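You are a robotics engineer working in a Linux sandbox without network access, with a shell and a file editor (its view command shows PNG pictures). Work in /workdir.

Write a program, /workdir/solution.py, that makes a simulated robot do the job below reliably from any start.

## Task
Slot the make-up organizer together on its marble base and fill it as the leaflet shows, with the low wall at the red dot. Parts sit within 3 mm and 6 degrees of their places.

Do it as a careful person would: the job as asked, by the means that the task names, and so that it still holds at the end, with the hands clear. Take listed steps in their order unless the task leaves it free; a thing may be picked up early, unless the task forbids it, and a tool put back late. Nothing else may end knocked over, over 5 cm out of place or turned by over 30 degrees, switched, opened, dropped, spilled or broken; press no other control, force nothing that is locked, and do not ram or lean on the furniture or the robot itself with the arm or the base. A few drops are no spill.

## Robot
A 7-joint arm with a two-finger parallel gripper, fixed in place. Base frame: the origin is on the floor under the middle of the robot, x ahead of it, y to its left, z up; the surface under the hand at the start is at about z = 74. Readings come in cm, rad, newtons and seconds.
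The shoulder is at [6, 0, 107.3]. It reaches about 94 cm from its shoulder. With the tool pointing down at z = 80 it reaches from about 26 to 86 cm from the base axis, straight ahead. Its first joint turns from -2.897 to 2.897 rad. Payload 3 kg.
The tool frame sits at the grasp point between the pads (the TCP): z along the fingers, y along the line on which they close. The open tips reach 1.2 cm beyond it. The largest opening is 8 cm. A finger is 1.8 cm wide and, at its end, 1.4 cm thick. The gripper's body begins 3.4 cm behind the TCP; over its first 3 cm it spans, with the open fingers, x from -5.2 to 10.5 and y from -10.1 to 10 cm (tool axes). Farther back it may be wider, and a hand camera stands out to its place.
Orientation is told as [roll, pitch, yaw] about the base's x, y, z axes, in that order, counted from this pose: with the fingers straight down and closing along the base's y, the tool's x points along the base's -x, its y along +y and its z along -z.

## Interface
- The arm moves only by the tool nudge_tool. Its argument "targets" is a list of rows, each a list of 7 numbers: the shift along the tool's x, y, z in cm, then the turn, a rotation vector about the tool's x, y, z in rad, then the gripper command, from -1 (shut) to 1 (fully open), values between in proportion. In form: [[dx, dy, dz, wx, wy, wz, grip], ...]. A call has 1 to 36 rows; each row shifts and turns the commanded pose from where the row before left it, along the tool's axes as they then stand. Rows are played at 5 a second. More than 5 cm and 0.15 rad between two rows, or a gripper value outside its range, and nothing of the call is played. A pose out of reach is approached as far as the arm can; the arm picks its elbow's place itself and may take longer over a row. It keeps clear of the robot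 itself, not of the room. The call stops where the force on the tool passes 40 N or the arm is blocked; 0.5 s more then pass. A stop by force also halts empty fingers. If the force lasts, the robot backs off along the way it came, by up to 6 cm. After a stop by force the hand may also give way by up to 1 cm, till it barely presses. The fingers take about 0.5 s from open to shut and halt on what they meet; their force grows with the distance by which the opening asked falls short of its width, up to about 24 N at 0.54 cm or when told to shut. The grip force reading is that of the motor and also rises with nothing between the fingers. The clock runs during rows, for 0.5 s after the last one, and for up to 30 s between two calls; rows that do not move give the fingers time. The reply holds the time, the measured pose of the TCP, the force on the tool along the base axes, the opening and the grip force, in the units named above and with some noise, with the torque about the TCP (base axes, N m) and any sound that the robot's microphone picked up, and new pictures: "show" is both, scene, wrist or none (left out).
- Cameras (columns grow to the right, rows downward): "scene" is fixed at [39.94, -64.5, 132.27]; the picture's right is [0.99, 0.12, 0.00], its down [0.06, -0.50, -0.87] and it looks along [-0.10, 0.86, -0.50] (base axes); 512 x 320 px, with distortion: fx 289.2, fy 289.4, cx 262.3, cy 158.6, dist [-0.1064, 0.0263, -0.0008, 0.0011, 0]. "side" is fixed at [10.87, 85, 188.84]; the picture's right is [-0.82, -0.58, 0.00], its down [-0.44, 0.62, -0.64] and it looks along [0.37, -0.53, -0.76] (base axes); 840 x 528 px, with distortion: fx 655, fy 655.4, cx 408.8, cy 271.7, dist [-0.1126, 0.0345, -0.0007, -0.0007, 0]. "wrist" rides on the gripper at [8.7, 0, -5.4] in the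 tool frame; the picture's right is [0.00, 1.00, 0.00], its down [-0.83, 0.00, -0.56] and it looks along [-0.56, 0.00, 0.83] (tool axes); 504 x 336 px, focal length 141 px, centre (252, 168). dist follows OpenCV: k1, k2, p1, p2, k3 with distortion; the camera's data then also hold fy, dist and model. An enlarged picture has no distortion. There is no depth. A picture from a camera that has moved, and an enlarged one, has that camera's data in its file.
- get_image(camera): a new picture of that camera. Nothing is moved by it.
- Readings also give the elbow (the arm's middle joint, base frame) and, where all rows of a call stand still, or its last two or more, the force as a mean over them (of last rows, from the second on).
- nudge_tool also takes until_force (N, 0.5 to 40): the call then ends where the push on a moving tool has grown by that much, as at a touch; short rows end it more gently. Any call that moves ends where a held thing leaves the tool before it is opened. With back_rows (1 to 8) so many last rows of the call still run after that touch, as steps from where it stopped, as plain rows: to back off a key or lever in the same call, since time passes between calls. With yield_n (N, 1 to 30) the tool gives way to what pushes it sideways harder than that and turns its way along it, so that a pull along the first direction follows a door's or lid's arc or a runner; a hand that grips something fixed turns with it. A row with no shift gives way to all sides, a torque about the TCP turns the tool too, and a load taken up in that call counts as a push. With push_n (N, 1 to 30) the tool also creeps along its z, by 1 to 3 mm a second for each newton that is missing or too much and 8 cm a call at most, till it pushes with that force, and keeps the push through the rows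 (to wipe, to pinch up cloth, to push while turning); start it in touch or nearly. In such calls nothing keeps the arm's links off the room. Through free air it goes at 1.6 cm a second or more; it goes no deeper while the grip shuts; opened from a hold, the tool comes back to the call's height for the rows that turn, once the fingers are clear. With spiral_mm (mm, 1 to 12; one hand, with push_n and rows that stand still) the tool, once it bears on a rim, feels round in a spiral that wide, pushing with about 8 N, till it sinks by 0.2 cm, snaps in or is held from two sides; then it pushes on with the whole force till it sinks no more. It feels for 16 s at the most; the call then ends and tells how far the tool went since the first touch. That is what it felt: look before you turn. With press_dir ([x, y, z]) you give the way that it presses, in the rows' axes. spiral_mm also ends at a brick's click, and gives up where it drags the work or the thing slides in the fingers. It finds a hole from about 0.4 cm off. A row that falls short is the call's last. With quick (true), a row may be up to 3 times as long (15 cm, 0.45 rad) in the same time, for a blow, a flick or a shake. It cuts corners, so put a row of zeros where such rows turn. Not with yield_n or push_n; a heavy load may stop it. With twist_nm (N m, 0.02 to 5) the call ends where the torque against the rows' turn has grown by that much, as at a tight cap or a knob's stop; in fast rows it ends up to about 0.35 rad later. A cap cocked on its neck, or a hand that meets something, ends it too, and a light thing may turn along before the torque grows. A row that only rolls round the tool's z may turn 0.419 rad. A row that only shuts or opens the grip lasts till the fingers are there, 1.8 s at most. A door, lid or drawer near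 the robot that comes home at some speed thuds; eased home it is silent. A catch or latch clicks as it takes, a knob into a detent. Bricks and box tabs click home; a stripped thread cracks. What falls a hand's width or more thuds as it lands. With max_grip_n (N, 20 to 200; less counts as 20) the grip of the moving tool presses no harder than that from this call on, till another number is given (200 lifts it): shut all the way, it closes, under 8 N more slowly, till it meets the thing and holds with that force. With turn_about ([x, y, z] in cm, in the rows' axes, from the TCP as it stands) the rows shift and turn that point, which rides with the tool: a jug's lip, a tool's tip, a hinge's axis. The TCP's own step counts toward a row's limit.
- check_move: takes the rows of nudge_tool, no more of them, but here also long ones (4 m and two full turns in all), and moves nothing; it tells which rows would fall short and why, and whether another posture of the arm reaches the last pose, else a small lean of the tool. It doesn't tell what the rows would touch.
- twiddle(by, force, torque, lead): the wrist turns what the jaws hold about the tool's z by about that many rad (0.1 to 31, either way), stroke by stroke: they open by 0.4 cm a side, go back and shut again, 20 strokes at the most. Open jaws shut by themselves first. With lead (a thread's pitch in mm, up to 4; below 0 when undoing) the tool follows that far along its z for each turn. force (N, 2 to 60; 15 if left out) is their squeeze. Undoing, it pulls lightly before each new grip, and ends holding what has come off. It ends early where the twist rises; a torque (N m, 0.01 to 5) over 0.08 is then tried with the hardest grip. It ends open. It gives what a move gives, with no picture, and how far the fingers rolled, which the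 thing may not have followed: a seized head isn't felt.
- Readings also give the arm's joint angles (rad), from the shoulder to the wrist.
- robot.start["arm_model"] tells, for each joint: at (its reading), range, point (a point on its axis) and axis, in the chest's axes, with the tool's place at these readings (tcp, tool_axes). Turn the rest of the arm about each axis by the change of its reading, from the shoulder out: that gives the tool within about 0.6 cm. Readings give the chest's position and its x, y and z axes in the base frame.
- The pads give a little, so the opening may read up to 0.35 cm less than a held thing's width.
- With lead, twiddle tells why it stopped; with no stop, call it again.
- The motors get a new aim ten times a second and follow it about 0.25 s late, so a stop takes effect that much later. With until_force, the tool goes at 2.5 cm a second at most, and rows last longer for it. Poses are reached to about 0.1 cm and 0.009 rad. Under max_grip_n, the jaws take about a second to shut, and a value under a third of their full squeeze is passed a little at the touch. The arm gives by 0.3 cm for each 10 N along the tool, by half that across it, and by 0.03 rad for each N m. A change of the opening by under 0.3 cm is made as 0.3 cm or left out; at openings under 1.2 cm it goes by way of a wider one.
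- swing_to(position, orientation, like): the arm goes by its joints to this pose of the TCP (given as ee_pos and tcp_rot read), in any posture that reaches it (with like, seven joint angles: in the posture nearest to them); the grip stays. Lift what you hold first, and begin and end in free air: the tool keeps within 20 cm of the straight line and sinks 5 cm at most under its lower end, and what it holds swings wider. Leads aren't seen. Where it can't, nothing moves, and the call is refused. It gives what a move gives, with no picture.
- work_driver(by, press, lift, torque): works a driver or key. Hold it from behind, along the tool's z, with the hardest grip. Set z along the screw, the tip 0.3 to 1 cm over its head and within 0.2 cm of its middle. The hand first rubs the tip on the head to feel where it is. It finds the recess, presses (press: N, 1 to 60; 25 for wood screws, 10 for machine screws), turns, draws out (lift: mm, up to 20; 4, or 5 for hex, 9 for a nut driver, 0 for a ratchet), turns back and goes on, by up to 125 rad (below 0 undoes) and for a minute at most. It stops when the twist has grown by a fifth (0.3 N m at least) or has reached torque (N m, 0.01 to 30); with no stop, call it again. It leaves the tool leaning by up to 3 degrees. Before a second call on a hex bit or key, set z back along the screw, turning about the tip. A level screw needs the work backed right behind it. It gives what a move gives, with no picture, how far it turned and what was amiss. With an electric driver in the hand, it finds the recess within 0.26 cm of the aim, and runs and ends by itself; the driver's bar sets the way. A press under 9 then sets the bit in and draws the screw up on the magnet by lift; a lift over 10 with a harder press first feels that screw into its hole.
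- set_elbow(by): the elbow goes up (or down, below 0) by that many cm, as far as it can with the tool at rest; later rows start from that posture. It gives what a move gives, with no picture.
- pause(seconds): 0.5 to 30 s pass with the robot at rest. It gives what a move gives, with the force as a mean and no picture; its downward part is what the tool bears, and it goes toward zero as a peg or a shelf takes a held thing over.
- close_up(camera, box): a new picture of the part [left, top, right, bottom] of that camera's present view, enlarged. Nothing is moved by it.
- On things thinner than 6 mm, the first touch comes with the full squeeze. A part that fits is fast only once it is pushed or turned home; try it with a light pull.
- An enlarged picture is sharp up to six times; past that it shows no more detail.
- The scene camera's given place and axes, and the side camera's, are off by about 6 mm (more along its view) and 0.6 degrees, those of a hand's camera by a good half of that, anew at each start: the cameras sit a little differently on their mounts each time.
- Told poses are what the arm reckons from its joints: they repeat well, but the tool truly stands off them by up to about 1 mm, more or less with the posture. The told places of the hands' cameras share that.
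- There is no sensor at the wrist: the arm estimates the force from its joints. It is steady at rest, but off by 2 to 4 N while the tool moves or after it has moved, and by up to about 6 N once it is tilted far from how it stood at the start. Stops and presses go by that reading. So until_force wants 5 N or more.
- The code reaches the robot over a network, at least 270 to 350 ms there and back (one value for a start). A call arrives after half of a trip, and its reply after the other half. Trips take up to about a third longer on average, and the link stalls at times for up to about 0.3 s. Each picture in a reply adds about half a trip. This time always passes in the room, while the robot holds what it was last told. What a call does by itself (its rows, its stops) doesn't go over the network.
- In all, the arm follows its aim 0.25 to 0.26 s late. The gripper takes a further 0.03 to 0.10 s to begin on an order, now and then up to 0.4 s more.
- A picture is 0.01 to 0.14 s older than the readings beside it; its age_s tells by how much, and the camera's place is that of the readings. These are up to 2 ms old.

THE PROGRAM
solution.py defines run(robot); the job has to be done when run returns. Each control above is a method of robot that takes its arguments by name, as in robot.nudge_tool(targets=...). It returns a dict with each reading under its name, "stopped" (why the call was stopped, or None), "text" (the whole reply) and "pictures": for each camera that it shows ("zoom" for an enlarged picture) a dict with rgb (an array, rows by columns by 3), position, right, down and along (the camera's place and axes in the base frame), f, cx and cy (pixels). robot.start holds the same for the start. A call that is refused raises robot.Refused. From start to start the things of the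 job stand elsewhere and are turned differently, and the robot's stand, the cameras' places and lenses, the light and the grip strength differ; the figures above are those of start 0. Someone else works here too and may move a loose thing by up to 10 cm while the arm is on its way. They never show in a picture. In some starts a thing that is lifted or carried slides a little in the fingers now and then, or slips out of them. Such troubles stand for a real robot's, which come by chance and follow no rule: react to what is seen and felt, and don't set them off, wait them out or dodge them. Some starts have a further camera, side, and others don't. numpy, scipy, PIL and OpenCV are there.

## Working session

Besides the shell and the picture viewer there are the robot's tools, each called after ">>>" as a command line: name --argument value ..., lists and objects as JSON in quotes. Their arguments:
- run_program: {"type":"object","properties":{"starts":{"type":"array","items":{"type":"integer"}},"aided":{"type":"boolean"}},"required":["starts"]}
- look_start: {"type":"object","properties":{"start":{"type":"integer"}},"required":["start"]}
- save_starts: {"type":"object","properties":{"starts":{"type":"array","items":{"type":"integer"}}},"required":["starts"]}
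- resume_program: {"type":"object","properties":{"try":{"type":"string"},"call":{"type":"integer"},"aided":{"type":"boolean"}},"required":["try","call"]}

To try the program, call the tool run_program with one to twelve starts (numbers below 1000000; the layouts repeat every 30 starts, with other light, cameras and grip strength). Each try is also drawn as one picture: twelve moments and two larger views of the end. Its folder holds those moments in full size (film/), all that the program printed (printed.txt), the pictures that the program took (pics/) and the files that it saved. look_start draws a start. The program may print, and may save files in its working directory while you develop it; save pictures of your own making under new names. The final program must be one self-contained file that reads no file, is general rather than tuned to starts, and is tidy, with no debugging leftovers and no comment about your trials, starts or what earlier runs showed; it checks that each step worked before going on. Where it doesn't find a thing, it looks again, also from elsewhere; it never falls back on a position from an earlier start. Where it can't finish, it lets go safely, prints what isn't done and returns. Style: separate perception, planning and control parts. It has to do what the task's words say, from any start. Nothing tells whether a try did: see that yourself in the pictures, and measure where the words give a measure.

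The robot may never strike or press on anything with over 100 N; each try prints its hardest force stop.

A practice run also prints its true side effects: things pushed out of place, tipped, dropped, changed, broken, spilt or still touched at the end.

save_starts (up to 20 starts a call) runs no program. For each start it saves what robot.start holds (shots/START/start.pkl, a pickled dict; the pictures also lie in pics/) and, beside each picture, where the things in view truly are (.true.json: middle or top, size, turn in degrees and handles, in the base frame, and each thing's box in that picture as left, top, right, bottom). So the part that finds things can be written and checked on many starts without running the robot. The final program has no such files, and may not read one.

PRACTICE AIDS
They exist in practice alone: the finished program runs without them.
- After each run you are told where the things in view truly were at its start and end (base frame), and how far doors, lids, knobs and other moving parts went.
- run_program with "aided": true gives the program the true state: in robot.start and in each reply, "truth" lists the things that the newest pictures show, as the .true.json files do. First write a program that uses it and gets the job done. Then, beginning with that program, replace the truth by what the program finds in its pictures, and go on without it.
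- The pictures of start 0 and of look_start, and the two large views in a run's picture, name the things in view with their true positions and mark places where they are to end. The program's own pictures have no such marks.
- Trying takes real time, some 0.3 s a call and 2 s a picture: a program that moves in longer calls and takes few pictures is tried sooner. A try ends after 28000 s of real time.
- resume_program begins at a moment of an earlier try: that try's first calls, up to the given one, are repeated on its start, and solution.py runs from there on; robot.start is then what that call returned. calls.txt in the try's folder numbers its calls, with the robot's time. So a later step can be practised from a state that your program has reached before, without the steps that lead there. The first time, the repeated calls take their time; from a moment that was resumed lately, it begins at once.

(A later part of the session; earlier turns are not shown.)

View /workdir/pics/a.png

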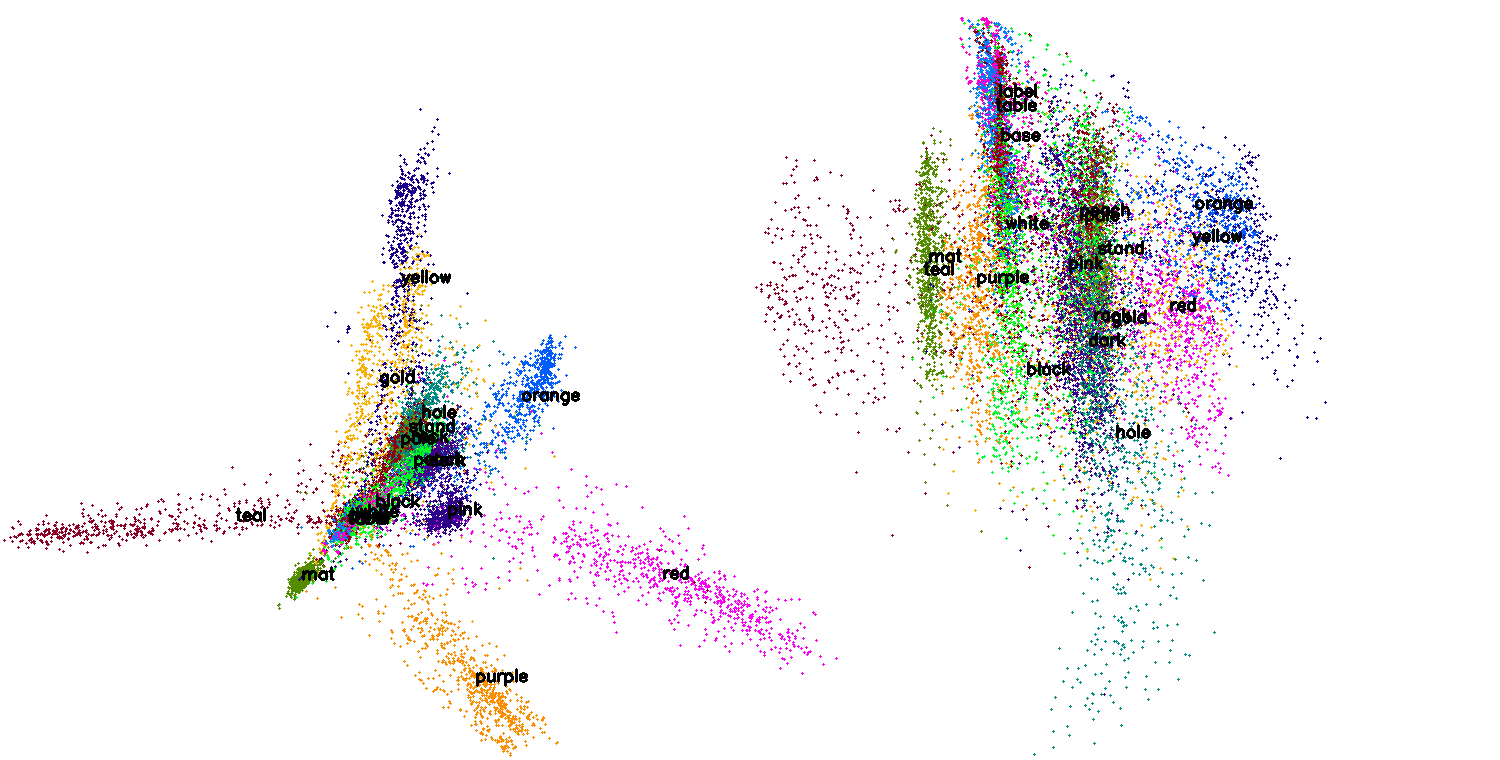

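```bash
cd /workdir; ls; ls dev; wc -l dev/*.py
```

```text
dev
pics
runs
shots
solution.py
start0
basic.py
build.py
cal.pkl
cal0.py
cal3.py
col0.py
col1.py
collect.py
colours.pkl
devtools.py
edge0.py
grip0.py
lib.py
mont.py
mount0.pkl
mount3.pkl
mv.py
o1.txt
o2.txt
p00_head.py
p10_geometry.py
p20_shapes.py
p25_kit.py
p30_vision.py
p35_scene.py
p50_arm.py
p60_plan.py
p70_control.py
rect.py
t1.py
t10.py
t2.py
t3.py
t4.py
t5.py
t6.py
t7.py
t8.py
t9.py
t_arm.py
tri.py
x_step.py
x_walls.py
   36 dev/basic.py
    9 dev/build.py
   32 dev/cal0.py
   18 dev/cal3.py
   26 dev/col0.py
   18 dev/col1.py
   60 dev/collect.py
   13 dev/devtools.py
   53 dev/edge0.py
    9 dev/grip0.py
   58 dev/lib.py
    6 dev/mont.py
   11 dev/mv.py
    9 dev/p00_head.py
   71 dev/p10_geometry.py
  300 dev/p20_shapes.py
  118 dev/p25_kit.py
  168 dev/p30_vision.py
   57 dev/p35_scene.py
   94 dev/p50_arm.py
  226 dev/p60_plan.py
   80 dev/p70_control.py
   11 dev/rect.py
    9 dev/t1.py
   30 dev/t10.py
    6 dev/t2.py
   14 dev/t3.py
   39 dev/t4.py
   14 dev/t5.py
    9 dev/t6.py
   16 dev/t7.py
   13 dev/t8.py
   20 dev/t9.py
   27 dev/t_arm.py
   22 dev/tri.py
   20 dev/x_step.py
   84 dev/x_walls.py
 1806 total
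```

```bash
cd /workdir/dev; cat p00_head.py p10_geometry.py p20_shapes.py p25_kit.py
```

```text
import itertools
import math
from dataclasses import dataclass

import cv2
import numpy as np
from scipy import ndimage
from scipy.spatial import ConvexHull
from scipy.spatial.transform import Rotation
# ======================================================================================
# Geometry helpers (poses are 4x4 matrices; lengths in cm, angles in rad)
# ======================================================================================

X, Y, Z = np.eye(3)
TOOL_DOWN = np.diag([-1.0, 1.0, -1.0])


def turn(vector):
    return cv2.Rodrigues(np.asarray(vector, float))[0]


def turn_vector(matrix):
    return Rotation.from_matrix(matrix).as_rotvec()


def pose(position=(0, 0, 0), rotation=np.eye(3)):
    result = np.eye(4)
    result[:3, :3], result[:3, 3] = rotation, position
    return result


def inverse(T):
    return pose(-T[:3, :3].T @ T[:3, 3], T[:3, :3].T)


def apply(T, points):
    return np.asarray(points, float) @ T[:3, :3].T + T[:3, 3]


def shifted(T, offset):
    return pose(T[:3, 3] + offset, T[:3, :3])


def twisted(T, twist):
    """The pose shifted and turned about its own origin, along the outer axes."""
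    return pose(T[:3, 3] + twist[:3], turn(twist[3:]) @ T[:3, :3])


def twist_between(A, B):
    return np.r_[B[:3, 3] - A[:3, 3], turn_vector(B[:3, :3] @ A[:3, :3].T)]


def gap_between(A, B):
    twist = twist_between(A, B)
    return np.linalg.norm(twist[:3]), np.linalg.norm(twist[3:])


def unit(vectors):
    vectors = np.asarray(vectors, float)
    return vectors / np.maximum(np.linalg.norm(vectors, axis=-1, keepdims=True), 1e-9)


def box_corners(low, high):
    return np.array(list(itertools.product(*zip(low, high))), float)


def times(matrices, vectors):
    return (matrices @ np.asarray(vectors)[..., None])[..., 0]


def poses_between(A, B, step, angle=0.1):
    """Evenly spaced poses on the straight way from A to B, without A."""
    twist = twist_between(A, B)
    count = max(1, math.ceil(max(np.divide(gap_between(A, B), (step, angle))) - 1e-6))
    return [twisted(A, twist * k / count) for k in range(1, count + 1)]


def tilt_of(T):
    """How far a pose's z axis is from upright."""
    return math.acos(np.clip(T[2, 2], -1, 1))
# ======================================================================================
# Models of the parts and of the hand
# ======================================================================================

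class Boxes:
    """A set of oriented boxes: centres, axes (as columns) and half sizes."""

    def __init__(self, centres=(), axes=(), halves=()):
        self.centres = np.reshape(centres, (-1, 3))
        self.axes = np.reshape(axes, (-1, 3, 3))
        self.halves = np.reshape(halves, (-1, 3))

    @classmethod
    def spanning(cls, low, high):
        return cls(np.add(low, high) / 2, np.eye(3), np.abs(np.subtract(high, low)) / 2)

    def __add__(self, other):
        return Boxes(np.r_[self.centres, other.centres], np.r_[self.axes, other.axes],
                     np.r_[self.halves, other.halves])

    def __len__(self):
        return len(self.centres)

    def at(self, T):
        return Boxes(apply(T, self.centres), T[:3, :3] @ self.axes, self.halves)

    def grown(self, margin):
        return Boxes(self.centres, self.axes, np.maximum(self.halves + margin, 0.02))

    def local(self, points):
        """Points (..., 3) in the axes of each box (..., boxes, 3)."""
        offsets = np.asarray(points)[..., None, :] - self.centres
        return np.einsum("...bi,bij->...bj", offsets, self.axes)

    def distance(self, points):
        """The signed distance of each point from each box."""
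        outside = np.abs(self.local(points)) - self.halves
        return np.linalg.norm(np.maximum(outside, 0), axis=-1) + np.minimum(outside.max(-1), 0)

    def hide(self, points, eye):
        """Which of the points can't be seen from the eye."""
        if not len(self):
            return np.zeros(len(points), bool)
        start = self.local(eye)
        step = self.local(points) - start
        step[np.abs(step) < 1e-9] = 1e-9
        a, b = (-self.halves - start) / step, (self.halves - start) / step
        enter, leave = np.minimum(a, b).max(-1), np.maximum(a, b).min(-1)
        return ((enter < leave) & (enter < 1) & (leave > 0)).any(1)

    def gap(self, other, limit=3.0):
        """The least gap between the two sets (negative where they overlap), up to a limit."""
        if not len(self) or not len(other):
            return limit
        extents = [np.einsum("bij,bj->bi", np.abs(b.axes), b.halves) for b in (self, other)]
        offsets = other.centres - self.centres[:, None]
        i, j = np.nonzero((np.abs(offsets) - extents[0][:, None] - extents[1] < limit).all(-1))
        if not len(i):
            return limit
        mine, theirs = np.swapaxes(self.axes[i], 1, 2), np.swapaxes(other.axes[j], 1, 2)
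        crossed = np.cross(mine[:, :, None], theirs[:, None]).reshape(-1, 9, 3)
        lines = np.concatenate([mine, theirs, unit(crossed)], 1)
        gaps = np.abs(times(lines, offsets[i, j]))
        gaps -= times(np.abs(lines @ self.axes[i]), self.halves[i])
        gaps -= times(np.abs(lines @ other.axes[j]), other.halves[j])
        gaps[np.linalg.norm(lines, axis=2) < 0.5] = -np.inf
        return min(limit, gaps.max(1).min())

    def along(self, poses):
        """The boxes at all of these poses."""
        return sum((self.at(T) for T in poses), Boxes())

    def corners(self):
        signs = box_corners([-1] * 3, [1] * 3)
        offsets = np.einsum("bij,bkj->bki", self.axes, signs * self.halves[:, None])
        return (self.centres[:, None] + offsets).reshape(-1, 3)


class Shape:
    """A rigid thing as points along its edges, coloured points on its skin, and boxes."""

    def __init__(self, size, spacing=0.3):
        self.size, self.spacing = np.array(size, float), spacing
        self.boxes = Boxes()
        self.edges = np.zeros((0, 4, 3))  # point, tangent and the normals of both faces
        self.sharp = np.zeros(0, bool)  # others show only where they are the outline
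        self.fillets = np.zeros(0)  # the radii by which the edges are rounded
        self.skin = np.zeros((0, 2, 3))  # point, and normal times area
        self.colours = []

    def edge(self, a, b, face, other_face, sharp=True, fillet=0.0):
        length = np.linalg.norm(b - a)
        count = max(3 if sharp and length > 0.45 else 1, round(length / self.spacing))
        points = a + (b - a) * (np.arange(count)[:, None] + 0.5) / count
        rows = [[point, unit(b - a), face, other_face] for point in points]
        self.edges = np.r_[self.edges, rows]
        self.sharp = np.r_[self.sharp, [sharp] * count]
        self.fillets = np.r_[self.fillets, [fillet] * count]

    def keep(self, chosen):
        self.edges, self.sharp, self.fillets = (
            values[chosen] for values in (self.edges, self.sharp, self.fillets))

    def join(self, other, T):
        """Takes in the edges and boxes of another shape that stands at T."""
        edges = other.edges @ T[:3, :3].T
        edges[:, 0] += T[:3, 3]
        self.edges, self.sharp = np.r_[self.edges, edges], np.r_[self.sharp, other.sharp]
        self.fillets = np.r_[self.fillets, other.fillets]
        self.boxes += other.boxes.at(T)

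    def mark(self, outline, z, frame=np.eye(4), facing=1):
        """A closed line on a flat face, such as the rim of a hole."""
        points = apply(frame, np.c_[outline, np.full(len(outline), z)])
        for a, b in zip(points, np.roll(points, -1, 0)):
            self.edge(a, b, frame[:3, 2] * facing, frame[:3, 2] * facing)

    def prism(self, outline, low, high, fillet=0.0, frame=np.eye(4), top_outline=None):
        """The edges of an anticlockwise outline, drawn out along z."""
        rings = [np.c_[ring, np.full(len(ring), z)] for ring, z in
                 ((outline, low), (outline if top_outline is None else top_outline, high))]
        sides = unit(np.cross(np.roll(rings[0], -1, 0) - rings[0], rings[1] - rings[0]))
        R = frame[:3, :3]
        for i, side in enumerate(sides):
            for ring, cap in zip(rings, (-Z, Z)):
                a, b = apply(frame, ring[[i, (i + 1) % len(ring)]])
                self.edge(a, b, R @ side, R @ cap, top_outline is None, fillet)
            a, b = apply(frame, [rings[0][i], rings[1][i]])
            self.edge(a, b, R @ side, R @ sides[i - 1], sharp=side @ sides[i - 1] < 0.6)

    def block(self, low, high, colour, frame=np.eye(4), grain=0.7):
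        """A box with a skin; colour is a name, or a function of the point on the skin."""
        low, high = np.array(low, float), np.array(high, float)
        self.boxes += Boxes.spanning(low, high).at(frame)
        counts = np.maximum(np.round((high - low) / grain), 1).astype(int)
        ticks = [a + (b - a) * (np.arange(n) + 0.5) / n for a, b, n in zip(low, high, counts)]
        cell = (high - low) / counts
        for axis, (level, sign) in itertools.product(range(3), ((low, -1), (high, 1))):
            grid = [[level[axis]] if k == axis else ticks[k] for k in range(3)]
            points = apply(frame, list(itertools.product(*grid)))
            normal = frame[:3, axis] * sign * cell.prod() / cell[axis]
            self.skin = np.r_[self.skin, [[point, normal] for point in points]]
            self.colours += [colour(point) if callable(colour) else colour for point in points]


def rectangle(a, b, x=0.0, y=0.0):
    return np.array([[a, b], [-a, b], [-a, -b], [a, -b]]) + [x, y]


def circle(radius, x=0.0, y=0.0, count=24):
    angles = np.arange(count) * math.tau / count
    return radius * np.c_[np.cos(angles), np.sin(angles)] + [x, y]


def rounded(a, b, radius):
    angles = np.linspace(0, math.pi / 2, 4)
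    return np.concatenate([
        corner + radius * np.c_[np.cos(angles + k * math.pi / 2), np.sin(angles + k * math.pi / 2)]
        for k, corner in enumerate(rectangle(a - radius, b - radius))])


PITCH = 5.5  # from groove to groove and from slot to slot
GROOVE_DEPTH = 0.8
BASE_HEIGHT = 1.8
MAT_HEIGHT = 0.8
WALL = 0.5
LIPSTICK_HOLE = 3.0
BRUSH_HOLE = 4.5
SLOPE = 1.4 / PITCH  # of the pink walls' tops
UPRIGHT = pose(rotation=turn(X * math.pi / 2))  # stands an outline up in the x-z plane


def base_shape():
    """The origin is in the middle of the top; the red dot lies towards -x."""
    shape = Shape([16, 22, BASE_HEIGHT], 0.5)
    shape.prism(rounded(8, 11, 1.0), -BASE_HEIGHT, 0, 0.05)
    shape.keep(shape.edges[:, 0, 2] > -0.1)
    shape.sharp[:] = False
    for x in (-PITCH, 0, PITCH):
        shape.mark(rectangle(0.3, 9.77, x), -0.12)
    shape.mark(circle(0.49, -6.95, count=12), 0)
    shape.boxes = Boxes.spanning([-8, -11, -BASE_HEIGHT], [8, 11, 0])
    return shape


def white_wall_shape(height):
    shape = Shape([19.4, WALL, height], 0.25)
    top, floor = height / 2, height / 2 - (height - GROOVE_DEPTH) / 2
    outline = [(-9.7, -top), (9.7, -top), (9.7, top)]
    for x in np.array([1.5, 0.5, -0.5, -1.5]) * PITCH:
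        outline += [(x + 0.45, top), (x + 0.3, top - 0.15), (x + 0.3, floor),
                    (x - 0.3, floor), (x - 0.3, top - 0.15), (x - 0.45, top)]
    shape.prism(np.array(outline + [(-9.7, top)]), -WALL / 2, WALL / 2, 0.04, UPRIGHT)
    shape.block(-shape.size / 2, shape.size / 2, "white", grain=1.0)
    return shape


def pink_wall_shape():
    """The tall end lies towards +x."""
    shape = Shape([14, WALL, 6.2], 0.25)
    outline = [(-7, -3.1)]
    for x in (-PITCH, 0, PITCH):
        roof = -3.1 + (4.4 + x * SLOPE) / 2
        outline += [(x - 0.3, -3.1), (x - 0.3, roof), (x + 0.3, roof), (x + 0.3, -3.1)]
    outline += [(7, -3.1), (7, 1.3 + 7 * SLOPE), (-7, 1.3 - 7 * SLOPE)]
    shape.prism(np.array(outline), -WALL / 2, WALL / 2, 0.04, UPRIGHT)
    ridge = pose([0, 0, 1.3], turn(-Y * math.atan(SLOPE)))
    shape.block([-7.2, -WALL / 2, -2.0], [6.8, WALL / 2, 0], "pink", ridge)
    shape.block([-7, -WALL / 2, -3.1], [0, WALL / 2, -1.6], "pink")
    shape.block([0, -WALL / 2, -3.1], [7, WALL / 2, 0.2], "pink")
    return shape


def holder_shape(height, wood, hole):
    shape = Shape([4.8, 4.8, height])
    shape.prism(rounded(2.4, 2.4, 0.5), -height / 2, height / 2, 0.13)
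    shape.mark(hole, height / 2 - 0.1)

    def colour(point):
        in_hole = point[2] > height / 2 - 0.01 and np.abs(point[:2]).max() < hole.max() - 0.2
        return "hole" if in_hole else wood

    shape.block(-shape.size / 2, shape.size / 2, colour)
    return shape


def bottle_shape():
    shape = Shape([4.8, 4.8, 11.2])
    shape.prism(rounded(2.4, 2.4, 0.4), -5.6, 3.0, 0.25)
    shape.prism(circle(1.2), 3.0, 5.6, 0.1)
    for k in range(4):
        shape.mark(rectangle(1.8, 1.5, 0, 0.45), 2.4,
                   pose(rotation=turn(Z * k * math.pi / 2)) @ UPRIGHT)

    def colour(point):
        on_label = abs(point[2] - 0.45) < 1.5 and np.abs(point[:2]).min() < 1.8
        return "label" if on_label else "peach"

    shape.block([-2.4, -2.4, -5.6], [2.4, 2.4, 3.0], colour)
    shape.block([-1.1, -1.1, 3.0], [1.1, 1.1, 5.6], "black")
    return shape


def lipstick_shape(colour):
    shape = Shape([2, 2, 7.4], 0.25)
    shape.prism(rounded(1, 1, 0.2), -3.7, 3.7, 0.16)
    seam = np.c_[rectangle(1, 1), [-0.9] * 4]
    for a, b in zip(seam, np.roll(seam, -1, 0)):
        face = unit((a + b) * [1, 1, 0])
        shape.edge(a, b, face, face)
    shape.block(-shape.size / 2, shape.size / 2,
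                lambda point: "gold" if point[2] < -0.9 else colour, grain=0.5)
    return shape


def brush_shape(colour, head_radius):
    shape = Shape([1.2, 1.2, 15], 0.4)
    shape.prism(circle(0.58), -7.5, 2.0)
    shape.prism(circle(0.63), 2.0, 4.0)
    shape.prism(circle(0.6), 4.0, 6.4, top_outline=circle(head_radius))
    shape.prism(circle(head_radius), 6.4, 7.5, top_outline=circle(head_radius * 0.55))
    shape.block([-0.5, -0.5, -7.5], [0.5, 0.5, 2.0], colour, grain=0.5)
    shape.boxes += Boxes.spanning([-0.6, -0.6, 2.0], [0.6, 0.6, 4.8])
    shape.boxes += Boxes.spanning([-0.9 * head_radius] * 2 + [4.8], [0.9 * head_radius] * 2 + [7.5])
    return shape


def finger_shape(opening):
    """The lines of the fingers that show sharply in the wrist camera."""
    shape = Shape([1.8, opening + 2.9, 1.8], 0.06)
    for side, line in itertools.product((1, -1), (((0.985, -0.45), (0.985, 0.8)),
                                                  ((1.465, -0.45), (1.465, 0.8)),
                                                  ((0.4, 1.1), (1.3, 1.1)))):
        shape.edge(*(np.array([0.9, side * (opening / 2 + y), z]) for y, z in line), X, X)
    return shape


def finger_boxes(opening):
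    """The pads, shanks and roots of both fingers, in the tool's frame."""
    boxes = Boxes()
    for side in (1, -1):
        for width, inner, outer, back, front in ((0.9, 0, 1.45, -0.6, 1.2),
                                                 (1.0, 1.0, 2.0, -1.4, -0.6),
                                                 (1.05, 1.0, 2.55, -3.4, -1.4)):
            boxes += Boxes.spanning([-width, side * (opening / 2 + inner), back],
                                    [width, side * (opening / 2 + outer), front])
    return boxes


HAND_BODY = (Boxes.spanning([-2.0, -10.1, -6.0], [2.0, 10.1, -3.4])
             + Boxes.spanning([-3.0, -10.3, -11.3], [3.0, 10.3, -6.0])
             + Boxes.spanning([-5.3, -1.7, -8.4], [-2.0, 1.7, -4.7])
             + Boxes.spanning([-3.4, -9.0, -15.6], [3.4, 4.5, -11.3])
             + Boxes.spanning([-1.5, 4.5, -13.0], [1.5, 10.3, -11.3]))
HAND_CAMERA = (Boxes([9.25, 0, -6.85], turn(-Y * 0.593), [1.35, 1.35, 1.35])
               + Boxes([5.6, 0, -8.9], turn(-Y * 0.4), [3.0, 0.5, 0.5]))


def hand_boxes(opening):
    return finger_boxes(opening) + HAND_BODY + HAND_CAMERA
# ======================================================================================
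# The kit: sorts of parts, ways to hold them, and the leaflet's steps
# ======================================================================================

@dataclass
class Grasp:
    tool: np.ndarray  # the tool's pose in the part's frame
    width: float
    cost: float


class Kind:
    """A sort of part. Each spot to hold it by is a closing axis, a pad centre, a width, a cost."""

    def __init__(self, name, shape, turns, spots):
        self.name, self.shape, self.height = name, shape, shape.size[2]
        self.symmetries = [pose(rotation=turn(Z * math.tau * k / turns)) for k in range(turns)]
        self.grasps = []
        for (axis, pad, width, cost), roll in itertools.product(spots, range(48)):
            ahead = turn(axis * roll * math.tau / 48) @ (X if axis[2] else -Z)
            tool = pose(pad - 0.3 * ahead, np.c_[np.cross(axis, ahead), axis, ahead])
            if (HAND_BODY + HAND_CAMERA).at(tool).gap(shape.boxes) > 0.35:
                self.grasps.append(Grasp(tool, width, cost))


def white_wall(name, height):
    spots = [(Y, np.array([x, 0, height / 2 - depth]), WALL, 0.12 * abs(x) + cost)
             for x in (0, 4.2, -4.2, 5.5, -5.5, 6.8, -6.8, 8.3, -8.3)
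             for depth, cost in ((1.0, 0), (0.5, 0.5))]
    return Kind(name, white_wall_shape(height), 2, spots)


def pink_wall():
    spots = [(axis, np.array([x, 0, 1.3 + x * SLOPE - 1.1]), WALL, 0.15 * abs(x - 1))
             for axis in (Y, -Y) for x in (-2.75, 2.2, 2.75)]
    return Kind("pink wall", pink_wall_shape(), 1, spots)


def block(name, shape, levels):
    """A square part; levels are the heights of the pads over its middle, with their costs."""
    half = shape.size[0] / 2
    sideways = [(0, 0)] + [(sign * (half - 0.9), 0.8) for sign in (1, -1) if half > 2]
    return Kind(name, shape, 4, [(Y, np.array([x, 0, z]), 2 * half, cost + extra)
                                 for z, cost in levels for x, extra in sideways])


def lipstick(colour):
    return block(f"{colour} lipstick", lipstick_shape(colour), [(2.6, 0), (1.6, 0.2), (0, 1)])


def brush(colour, head_radius):
    spots = [(Y, Z * z, 1.2, cost) for z, cost in ((3.0, 0), (1.0, 0.3), (-1.0, 1))]
    return Kind(f"{colour} brush", brush_shape(colour, head_radius), 24, spots)


@dataclass
class Step:
    kind: Kind
    seat: np.ndarray  # the part's pose in the base's frame
    depth: float  # how far the part goes down from where it first engages


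def leaflet_steps():
    """The steps in the leaflet's order. Seen from the red dot, +y is to the left."""
    def step(kind, x, y, foot, depth, yaw=0.0):
        return Step(kind, pose([x, y, foot + kind.height / 2], turn(Z * yaw)), depth)

    pink = pink_wall()
    dark = block("dark holder", holder_shape(7.4, "dark", circle(0.72)),
                 [(2.9, 0), (3.3, 0.5), (1.8, 0.1), (0.5, 0.5), (-2.4, 1)])
    pale = block("pale holder", holder_shape(5.4, "pale", rectangle(1.12, 1.12)),
                 [(2.0, 0), (2.4, 0.6), (1.0, 0.1), (-1.4, 1)])
    bottle = block("bottle", bottle_shape(), [(2.3, 0), (1.0, 0.3), (-1.0, 0.6)])
    bottle.grasps += Kind("cap", bottle.shape, 4, [(Y, Z * 4.3, 2.4, 0.6)]).grasps
    back, front = PITCH / 2, -PITCH / 2
    steps = [step(white_wall(name, height), x, 0, -GROOVE_DEPTH, GROOVE_DEPTH, math.pi / 2)
             for name, height, x in (("tall wall", 6.6, PITCH), ("medium wall", 5.2, 0),
                                     ("low wall", 3.8, -PITCH))]
    steps += [step(pink, 0, y * PITCH, 0, 5.8) for y in (-1.5, -0.5, 0.5, 1.5)]
    steps += [step(kind, back, y, 0, 5.8) for kind, y in ((dark, PITCH), (dark, -PITCH), (bottle, 0))]
    steps += [step(pale, front, y, 0, 4.4) for y in (PITCH, -PITCH, 0)]
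    steps += [step(lipstick(colour), front, y, pale.height - LIPSTICK_HOLE, LIPSTICK_HOLE)
              for colour, y in (("red", PITCH), ("orange", 0), ("purple", -PITCH))]
    steps += [step(kind, back, y, dark.height - BRUSH_HOLE, BRUSH_HOLE)
              for kind, y in ((brush("teal", 1.4), PITCH), (brush("yellow", 1.1), -PITCH))]
    return steps


class Part:
    def __init__(self, kind, T):
        self.kind, self.pose = kind, T
        self.step = None  # the step that it serves, once it is in the organizer

    @property
    def boxes(self):
        return self.kind.shape.boxes.at(self.pose)


class Scene:
    """What is known of the table: the base, the things that stay, and the parts."""

    def __init__(self, table):
        self.table = table
        self.base_shape, self.base = base_shape(), None
        self.fixtures = {"table": Boxes.spanning([20, -150, table - 5], [150, 150, table])}
        self.parts = []

    def obstacles(self, *without):
        boxes = sum(self.fixtures.values(), Boxes())
        if self.base is not None:
            boxes += self.base_shape.boxes.at(self.base)
        return sum((part.boxes for part in self.parts if part not in without), boxes)

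    def floor(self, points):
        """The height of the table or the mat under each point."""
        mat = self.fixtures["mat"]
        on_mat = (np.abs(mat.local(points)[..., 0, :2]) < mat.halves[0, :2]).all(-1)
        return self.table + MAT_HEIGHT * on_mat
```

```bash
cd /workdir/dev; cat p30_vision.py p35_scene.py
```

```text
# ======================================================================================
# Perception: pictures, and fitting a model's edges to them
# ======================================================================================

class Camera:
    """The wrist camera: its told place on the tool, and how far it truly sits off that."""

    def __init__(self, picture, tool):
        self.f, self.centre = picture["f"], np.array([picture["cx"], picture["cy"]])
        self.size = np.array(picture["rgb"].shape[1::-1])
        self.told_mount = inverse(tool) @ self.told_pose(picture)
        self.error = np.eye(4)
        self.white = np.ones(3)

    @staticmethod
    def told_pose(picture):
        u, _, v = np.linalg.svd(np.c_[picture["right"], picture["down"], picture["along"]])
        return pose(picture["position"], u @ v)

    @property
    def mount(self):
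        return self.told_mount @ self.error


class View:
    """One enlarged picture of the wrist camera."""

    def __init__(self, picture, camera, opening):
        self.rgb, self.camera, self.opening = picture["rgb"], camera, opening
        self.f, self.centre = picture["f"], np.array([picture["cx"], picture["cy"]]) - 0.5
        self.told = camera.told_pose(picture)
        self.tool = self.told @ inverse(camera.told_mount)
        self.hand = (finger_boxes(opening) + HAND_BODY).at(self.tool)
        self._tensors = {}

    @property
    def pose(self):
        return self.told @ self.camera.error

    @property
    def eye(self):
        return self.pose[:3, 3]

    def project(self, points):
        """Pixels and depths of points."""
        T = self.pose
        local = (points - T[:3, 3]) @ T[:3, :3]
        depth = np.maximum(local[..., 2], 0.1)
        return local[..., :2] / depth[..., None] * self.f + self.centre, depth

    def contains(self, pixels, margin=2):
        limit = np.array(self.rgb.shape[1::-1]) - 1 - margin
        return ((pixels > margin) & (pixels < limit)).all(-1)

    def tensor(self, blur):
        """Products of the colour gradients, and the size that mere grain gives them."""
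        if blur not in self._tensors:
            smooth = cv2.GaussianBlur(self.rgb.astype("f4"), (0, 0), blur)
            red, green, blue = np.moveaxis(smooth, 2, 0)
            mixed = np.dstack([(red + green + blue) / 3, 1.5 * (red - green), green - blue])
            dx = cv2.Sobel(mixed, cv2.CV_32F, 1, 0, ksize=3)
            dy = cv2.Sobel(mixed, cv2.CV_32F, 0, 1, ksize=3)
            products = np.dstack([(dx * dx).sum(2), (dx * dy).sum(2), (dy * dy).sum(2)])
            light = (cv2.GaussianBlur(mixed[..., 0], (0, 0), 3 * blur) + 25) ** 2
            grain = np.median(((products[..., 0] + products[..., 2]) / light)[::4, ::4])
            self._tensors[blur] = (cv2.GaussianBlur(products, (0, 0), 0.6),
                                   light * np.float32(grain + 4e-4 / blur))
        return self._tensors[blur]


def sample(image, pixels):
    pixels = pixels.astype("f4")
    return cv2.remap(image, pixels[..., 0], pixels[..., 1], cv2.INTER_LINEAR)


def visible_edges(shape, T, view, cover):
    """The model's edge points that show in the view, with their tangents."""
    local_eye = apply(inverse(T), view.eye)
    rays = unit(local_eye - shape.edges[:, 0])
    facing = np.einsum("nk,nfk->nf", rays, shape.edges[:, 2:]) > 0.01
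    outline = facing[:, 0] != facing[:, 1]
    shown = np.where(shape.sharp, facing.any(1), outline)
    points, tangents, face, other_face = np.moveaxis(shape.edges[shown], 1, 0)
    inward = -(face + other_face) / (1 + (face * other_face).sum(1, keepdims=True))
    grazing = unit(np.cross(tangents, rays[shown]))
    grazing *= -np.sign((grazing * inward).sum(1, keepdims=True))
    outward = np.where(outline[shown, None], grazing, -unit(inward))
    points = points + shape.fillets[shown, None] * (inward + outward)
    shown = ~shape.boxes.grown(-0.24).hide(points, local_eye)
    points, tangents = apply(T, points[shown]), tangents[shown] @ T[:3, :3].T
    shown = view.contains(view.project(points)[0], 4)
    points, tangents = points[shown], tangents[shown]
    shown = ~cover.hide(points, view.eye)
    return points[shown], tangents[shown]


class EdgeMatch:
    """Pairs a model's edge points with the nearest strong edges of a picture."""

    def __init__(self, shape, T, view, cover, reach):
        self.points, tangents = visible_edges(shape, T, view, cover)
        self.count = len(self.points)
        if not self.count:
            return
        pixels, depth = view.project(self.points)
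        along = unit(view.project(self.points + 0.01 * tangents)[0] - pixels)
        normal = along[:, ::-1] * [1, -1]
        self.scale = view.f / depth
        span = np.maximum(reach * self.scale, 2.0)
        steps = np.linspace(-1, 1, 25)
        blur = 0.7 if np.median(span) < 10 else 1.4 if np.median(span) < 24 else 2.8
        probes = pixels[:, None] + normal[:, None] * (span[:, None] * steps)[..., None]
        products, grain = view.tensor(blur)
        xx, xy, yy = np.moveaxis(sample(products, probes), 2, 0) / sample(grain, pixels[:, None])
        nx, ny = normal.T[..., None]
        across = nx * nx * xx + 2 * nx * ny * xy + ny * ny * yy
        strength = np.sqrt(np.maximum(3 * across - 2 * (xx + yy), 0))
        peak = (strength[:, 1:-1] >= strength[:, :-2]) & (strength[:, 1:-1] > strength[:, 2:])
        merit = peak * strength[:, 1:-1] ** 0.7 * np.exp(-steps[1:-1] ** 2)
        best, rows = merit.argmax(1) + 1, np.arange(self.count)
        before, top, after = (strength[rows, best + k] for k in (-1, 0, 1))
        bend = np.minimum(before - 2 * top + after, -1e-6)
        between = np.clip(0.5 * (before - after) / bend, -0.5, 0.5)
        self.offset = (steps[best] + between * (steps[1] - steps[0])) * span
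        self.weight = (merit.max(1) > 0) * np.clip((top - 1.5) / 4, 0, 1)
        self.spread = 0.5 + np.maximum(0.02, 0.3 * reach) * self.scale
        lateral = np.c_[normal, -(normal * (pixels - view.centre)).sum(1) / view.f]
        self.gradient = lateral @ view.pose[:3, :3].T * self.scale[:, None]

    def rows(self, origin):
        """How the offsets change with a twist about this origin."""
        return np.c_[self.gradient, np.cross(self.points - origin, self.gradient)]

    def hits(self):
        return self.weight * np.exp(-0.5 * (self.offset / (0.6 + 0.05 * self.scale)) ** 2)


def robust_step(rows, matches, information, pull):
    """The step that best meets the edges found and a Gaussian expectation."""
    offset, weight, spread = (np.concatenate([getattr(match, name) for match in matches])
                              for name in ("offset", "weight", "spread"))
    step = np.zeros(rows.shape[1])
    for _ in range(4):
        miss = (offset - rows @ step) / spread
        weighted = rows.T * (0.3 * weight / spread ** 2 / (1 + miss ** 2))
        step = np.linalg.solve(weighted @ rows + information, weighted @ offset + pull)
    return step


def expectation(sigmas, axes=np.eye(3)):
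    """The information matrix of a pose known to these sigmas along and about the axes."""
    both = np.kron(np.eye(2), axes)
    return both @ np.diag(np.asarray(sigmas, float) ** -2.0) @ both.T


def fit_edges(shape, T, views, information, reaches, cover=Boxes(), expected=None):
    """Refines a pose. Returns it with the share of the visible edges that were found."""
    expected = T if expected is None else expected
    covers = [cover + view.hand for view in views]
    for reach in reaches:
        matches = [EdgeMatch(shape, T, view, hidden, reach) for view, hidden in zip(views, covers)]
        matches = [match for match in matches if match.count]
        if sum(match.count for match in matches) < 8:
            return T, 0.0
        rows = np.concatenate([match.rows(T[:3, 3]) for match in matches])
        pull = information @ twist_between(T, expected)
        T = twisted(T, robust_step(rows, matches, information, pull))
    return T, float(np.concatenate([match.hits() for match in matches]).mean())
def plan_view(view, z, low, high, cell):
    """The picture laid flat on a level: rows run along x, columns along y."""
    xs, ys = (np.arange(a, b, cell) for a, b in zip(low, high))
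    grid = np.stack(np.meshgrid(xs, ys, [z], indexing="ij"), -1)[:, :, 0]
    pixels = view.project(grid)[0]
    return sample(view.rgb, pixels).astype("f4"), view.contains(pixels), grid


def spot_base(view, table, cell=0.3):
    """Likely poses of the base: a bright slab with three dark grooves and a red dot."""
    flat, seen, grid = plan_view(view, table + MAT_HEIGHT + BASE_HEIGHT,
                                 view.eye[:2] - 50, view.eye[:2] + 50, cell)
    light = np.log(flat.mean(2) + 15)
    light[~seen] = np.median(light[seen])
    detail = cv2.GaussianBlur(light, (0, 0), 1.0) - cv2.GaussianBlur(light, (0, 0), 6.0)
    redness = cv2.GaussianBlur(np.log((flat[..., 0] + 15) / (flat[..., 1] + 15)), (0, 0), 1.0)
    ticks = np.arange(-50, 51) * cell
    offsets = np.stack(np.meshgrid(ticks, ticks, [0], indexing="ij"), -1)[:, :, 0]
    found = []
    for yaw in np.arange(0, math.pi, math.pi / 45):
        R = turn(Z * yaw)
        x, y, _ = np.moveaxis(np.abs(offsets @ R), 2, 0)
        groove = (y < 9.8) & (np.minimum(x, np.abs(x - PITCH)) < 0.3)
        drawing = ((x < 8) & (y < 11)) - 1.5 * groove.astype("f4")
        drawing = cv2.GaussianBlur(drawing, (0, 0), 1.0) - cv2.GaussianBlur(drawing, (0, 0), 6.0)
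        scores = cv2.matchTemplate(detail, drawing.astype("f4"), cv2.TM_CCORR_NORMED)
        row, column = np.add(np.unravel_index(scores.argmax(), scores.shape), 50)
        ends = [np.round([row, column] - sign * 6.95 / cell * R[:2, 0]).astype(int)
                for sign in (1, -1)]
        if redness[tuple(ends[1])] > redness[tuple(ends[0])]:
            R = turn(Z * (yaw + math.pi))
        found.append((scores.max(), pose(grid[row, column], R)))
    return max(found, key=lambda item: item[0])


def calibrate(camera, base, T, views, finger_views, reaches):
    """Finds the camera's true place on the hand together with the base's pose."""
    information = np.zeros((12, 12))
    information[:6, :6] = expectation([0.25, 0.25, 0.4] + [0.005] * 3)
    information[6:, 6:] = expectation([3, 3, 0.3, 0.002, 0.002, 0.2])
    expected = T
    for reach in reaches:
        rows, matches = [], []
        for view in views + finger_views:
            on_base = view in views
            match = (EdgeMatch(base, T, view, view.hand, reach) if on_base else
                     EdgeMatch(finger_shape(view.opening), view.tool, view, Boxes(), reach))
            if match.count:
                of_camera = -match.rows(view.eye) @ np.kron(np.eye(2), view.pose[:3, :3])
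                rows.append(np.c_[of_camera, match.rows(T[:3, 3]) * on_base])
                matches.append(match)
        pull = information @ np.r_[-twist_between(np.eye(4), camera.error),
                                   twist_between(T, expected)]
        step = robust_step(np.concatenate(rows), matches, information, pull)
        camera.error = camera.error @ twisted(np.eye(4), step[:6])
        T = twisted(T, step[6:])
    return T, float(np.concatenate([match.hits() for match in matches]).mean())
```

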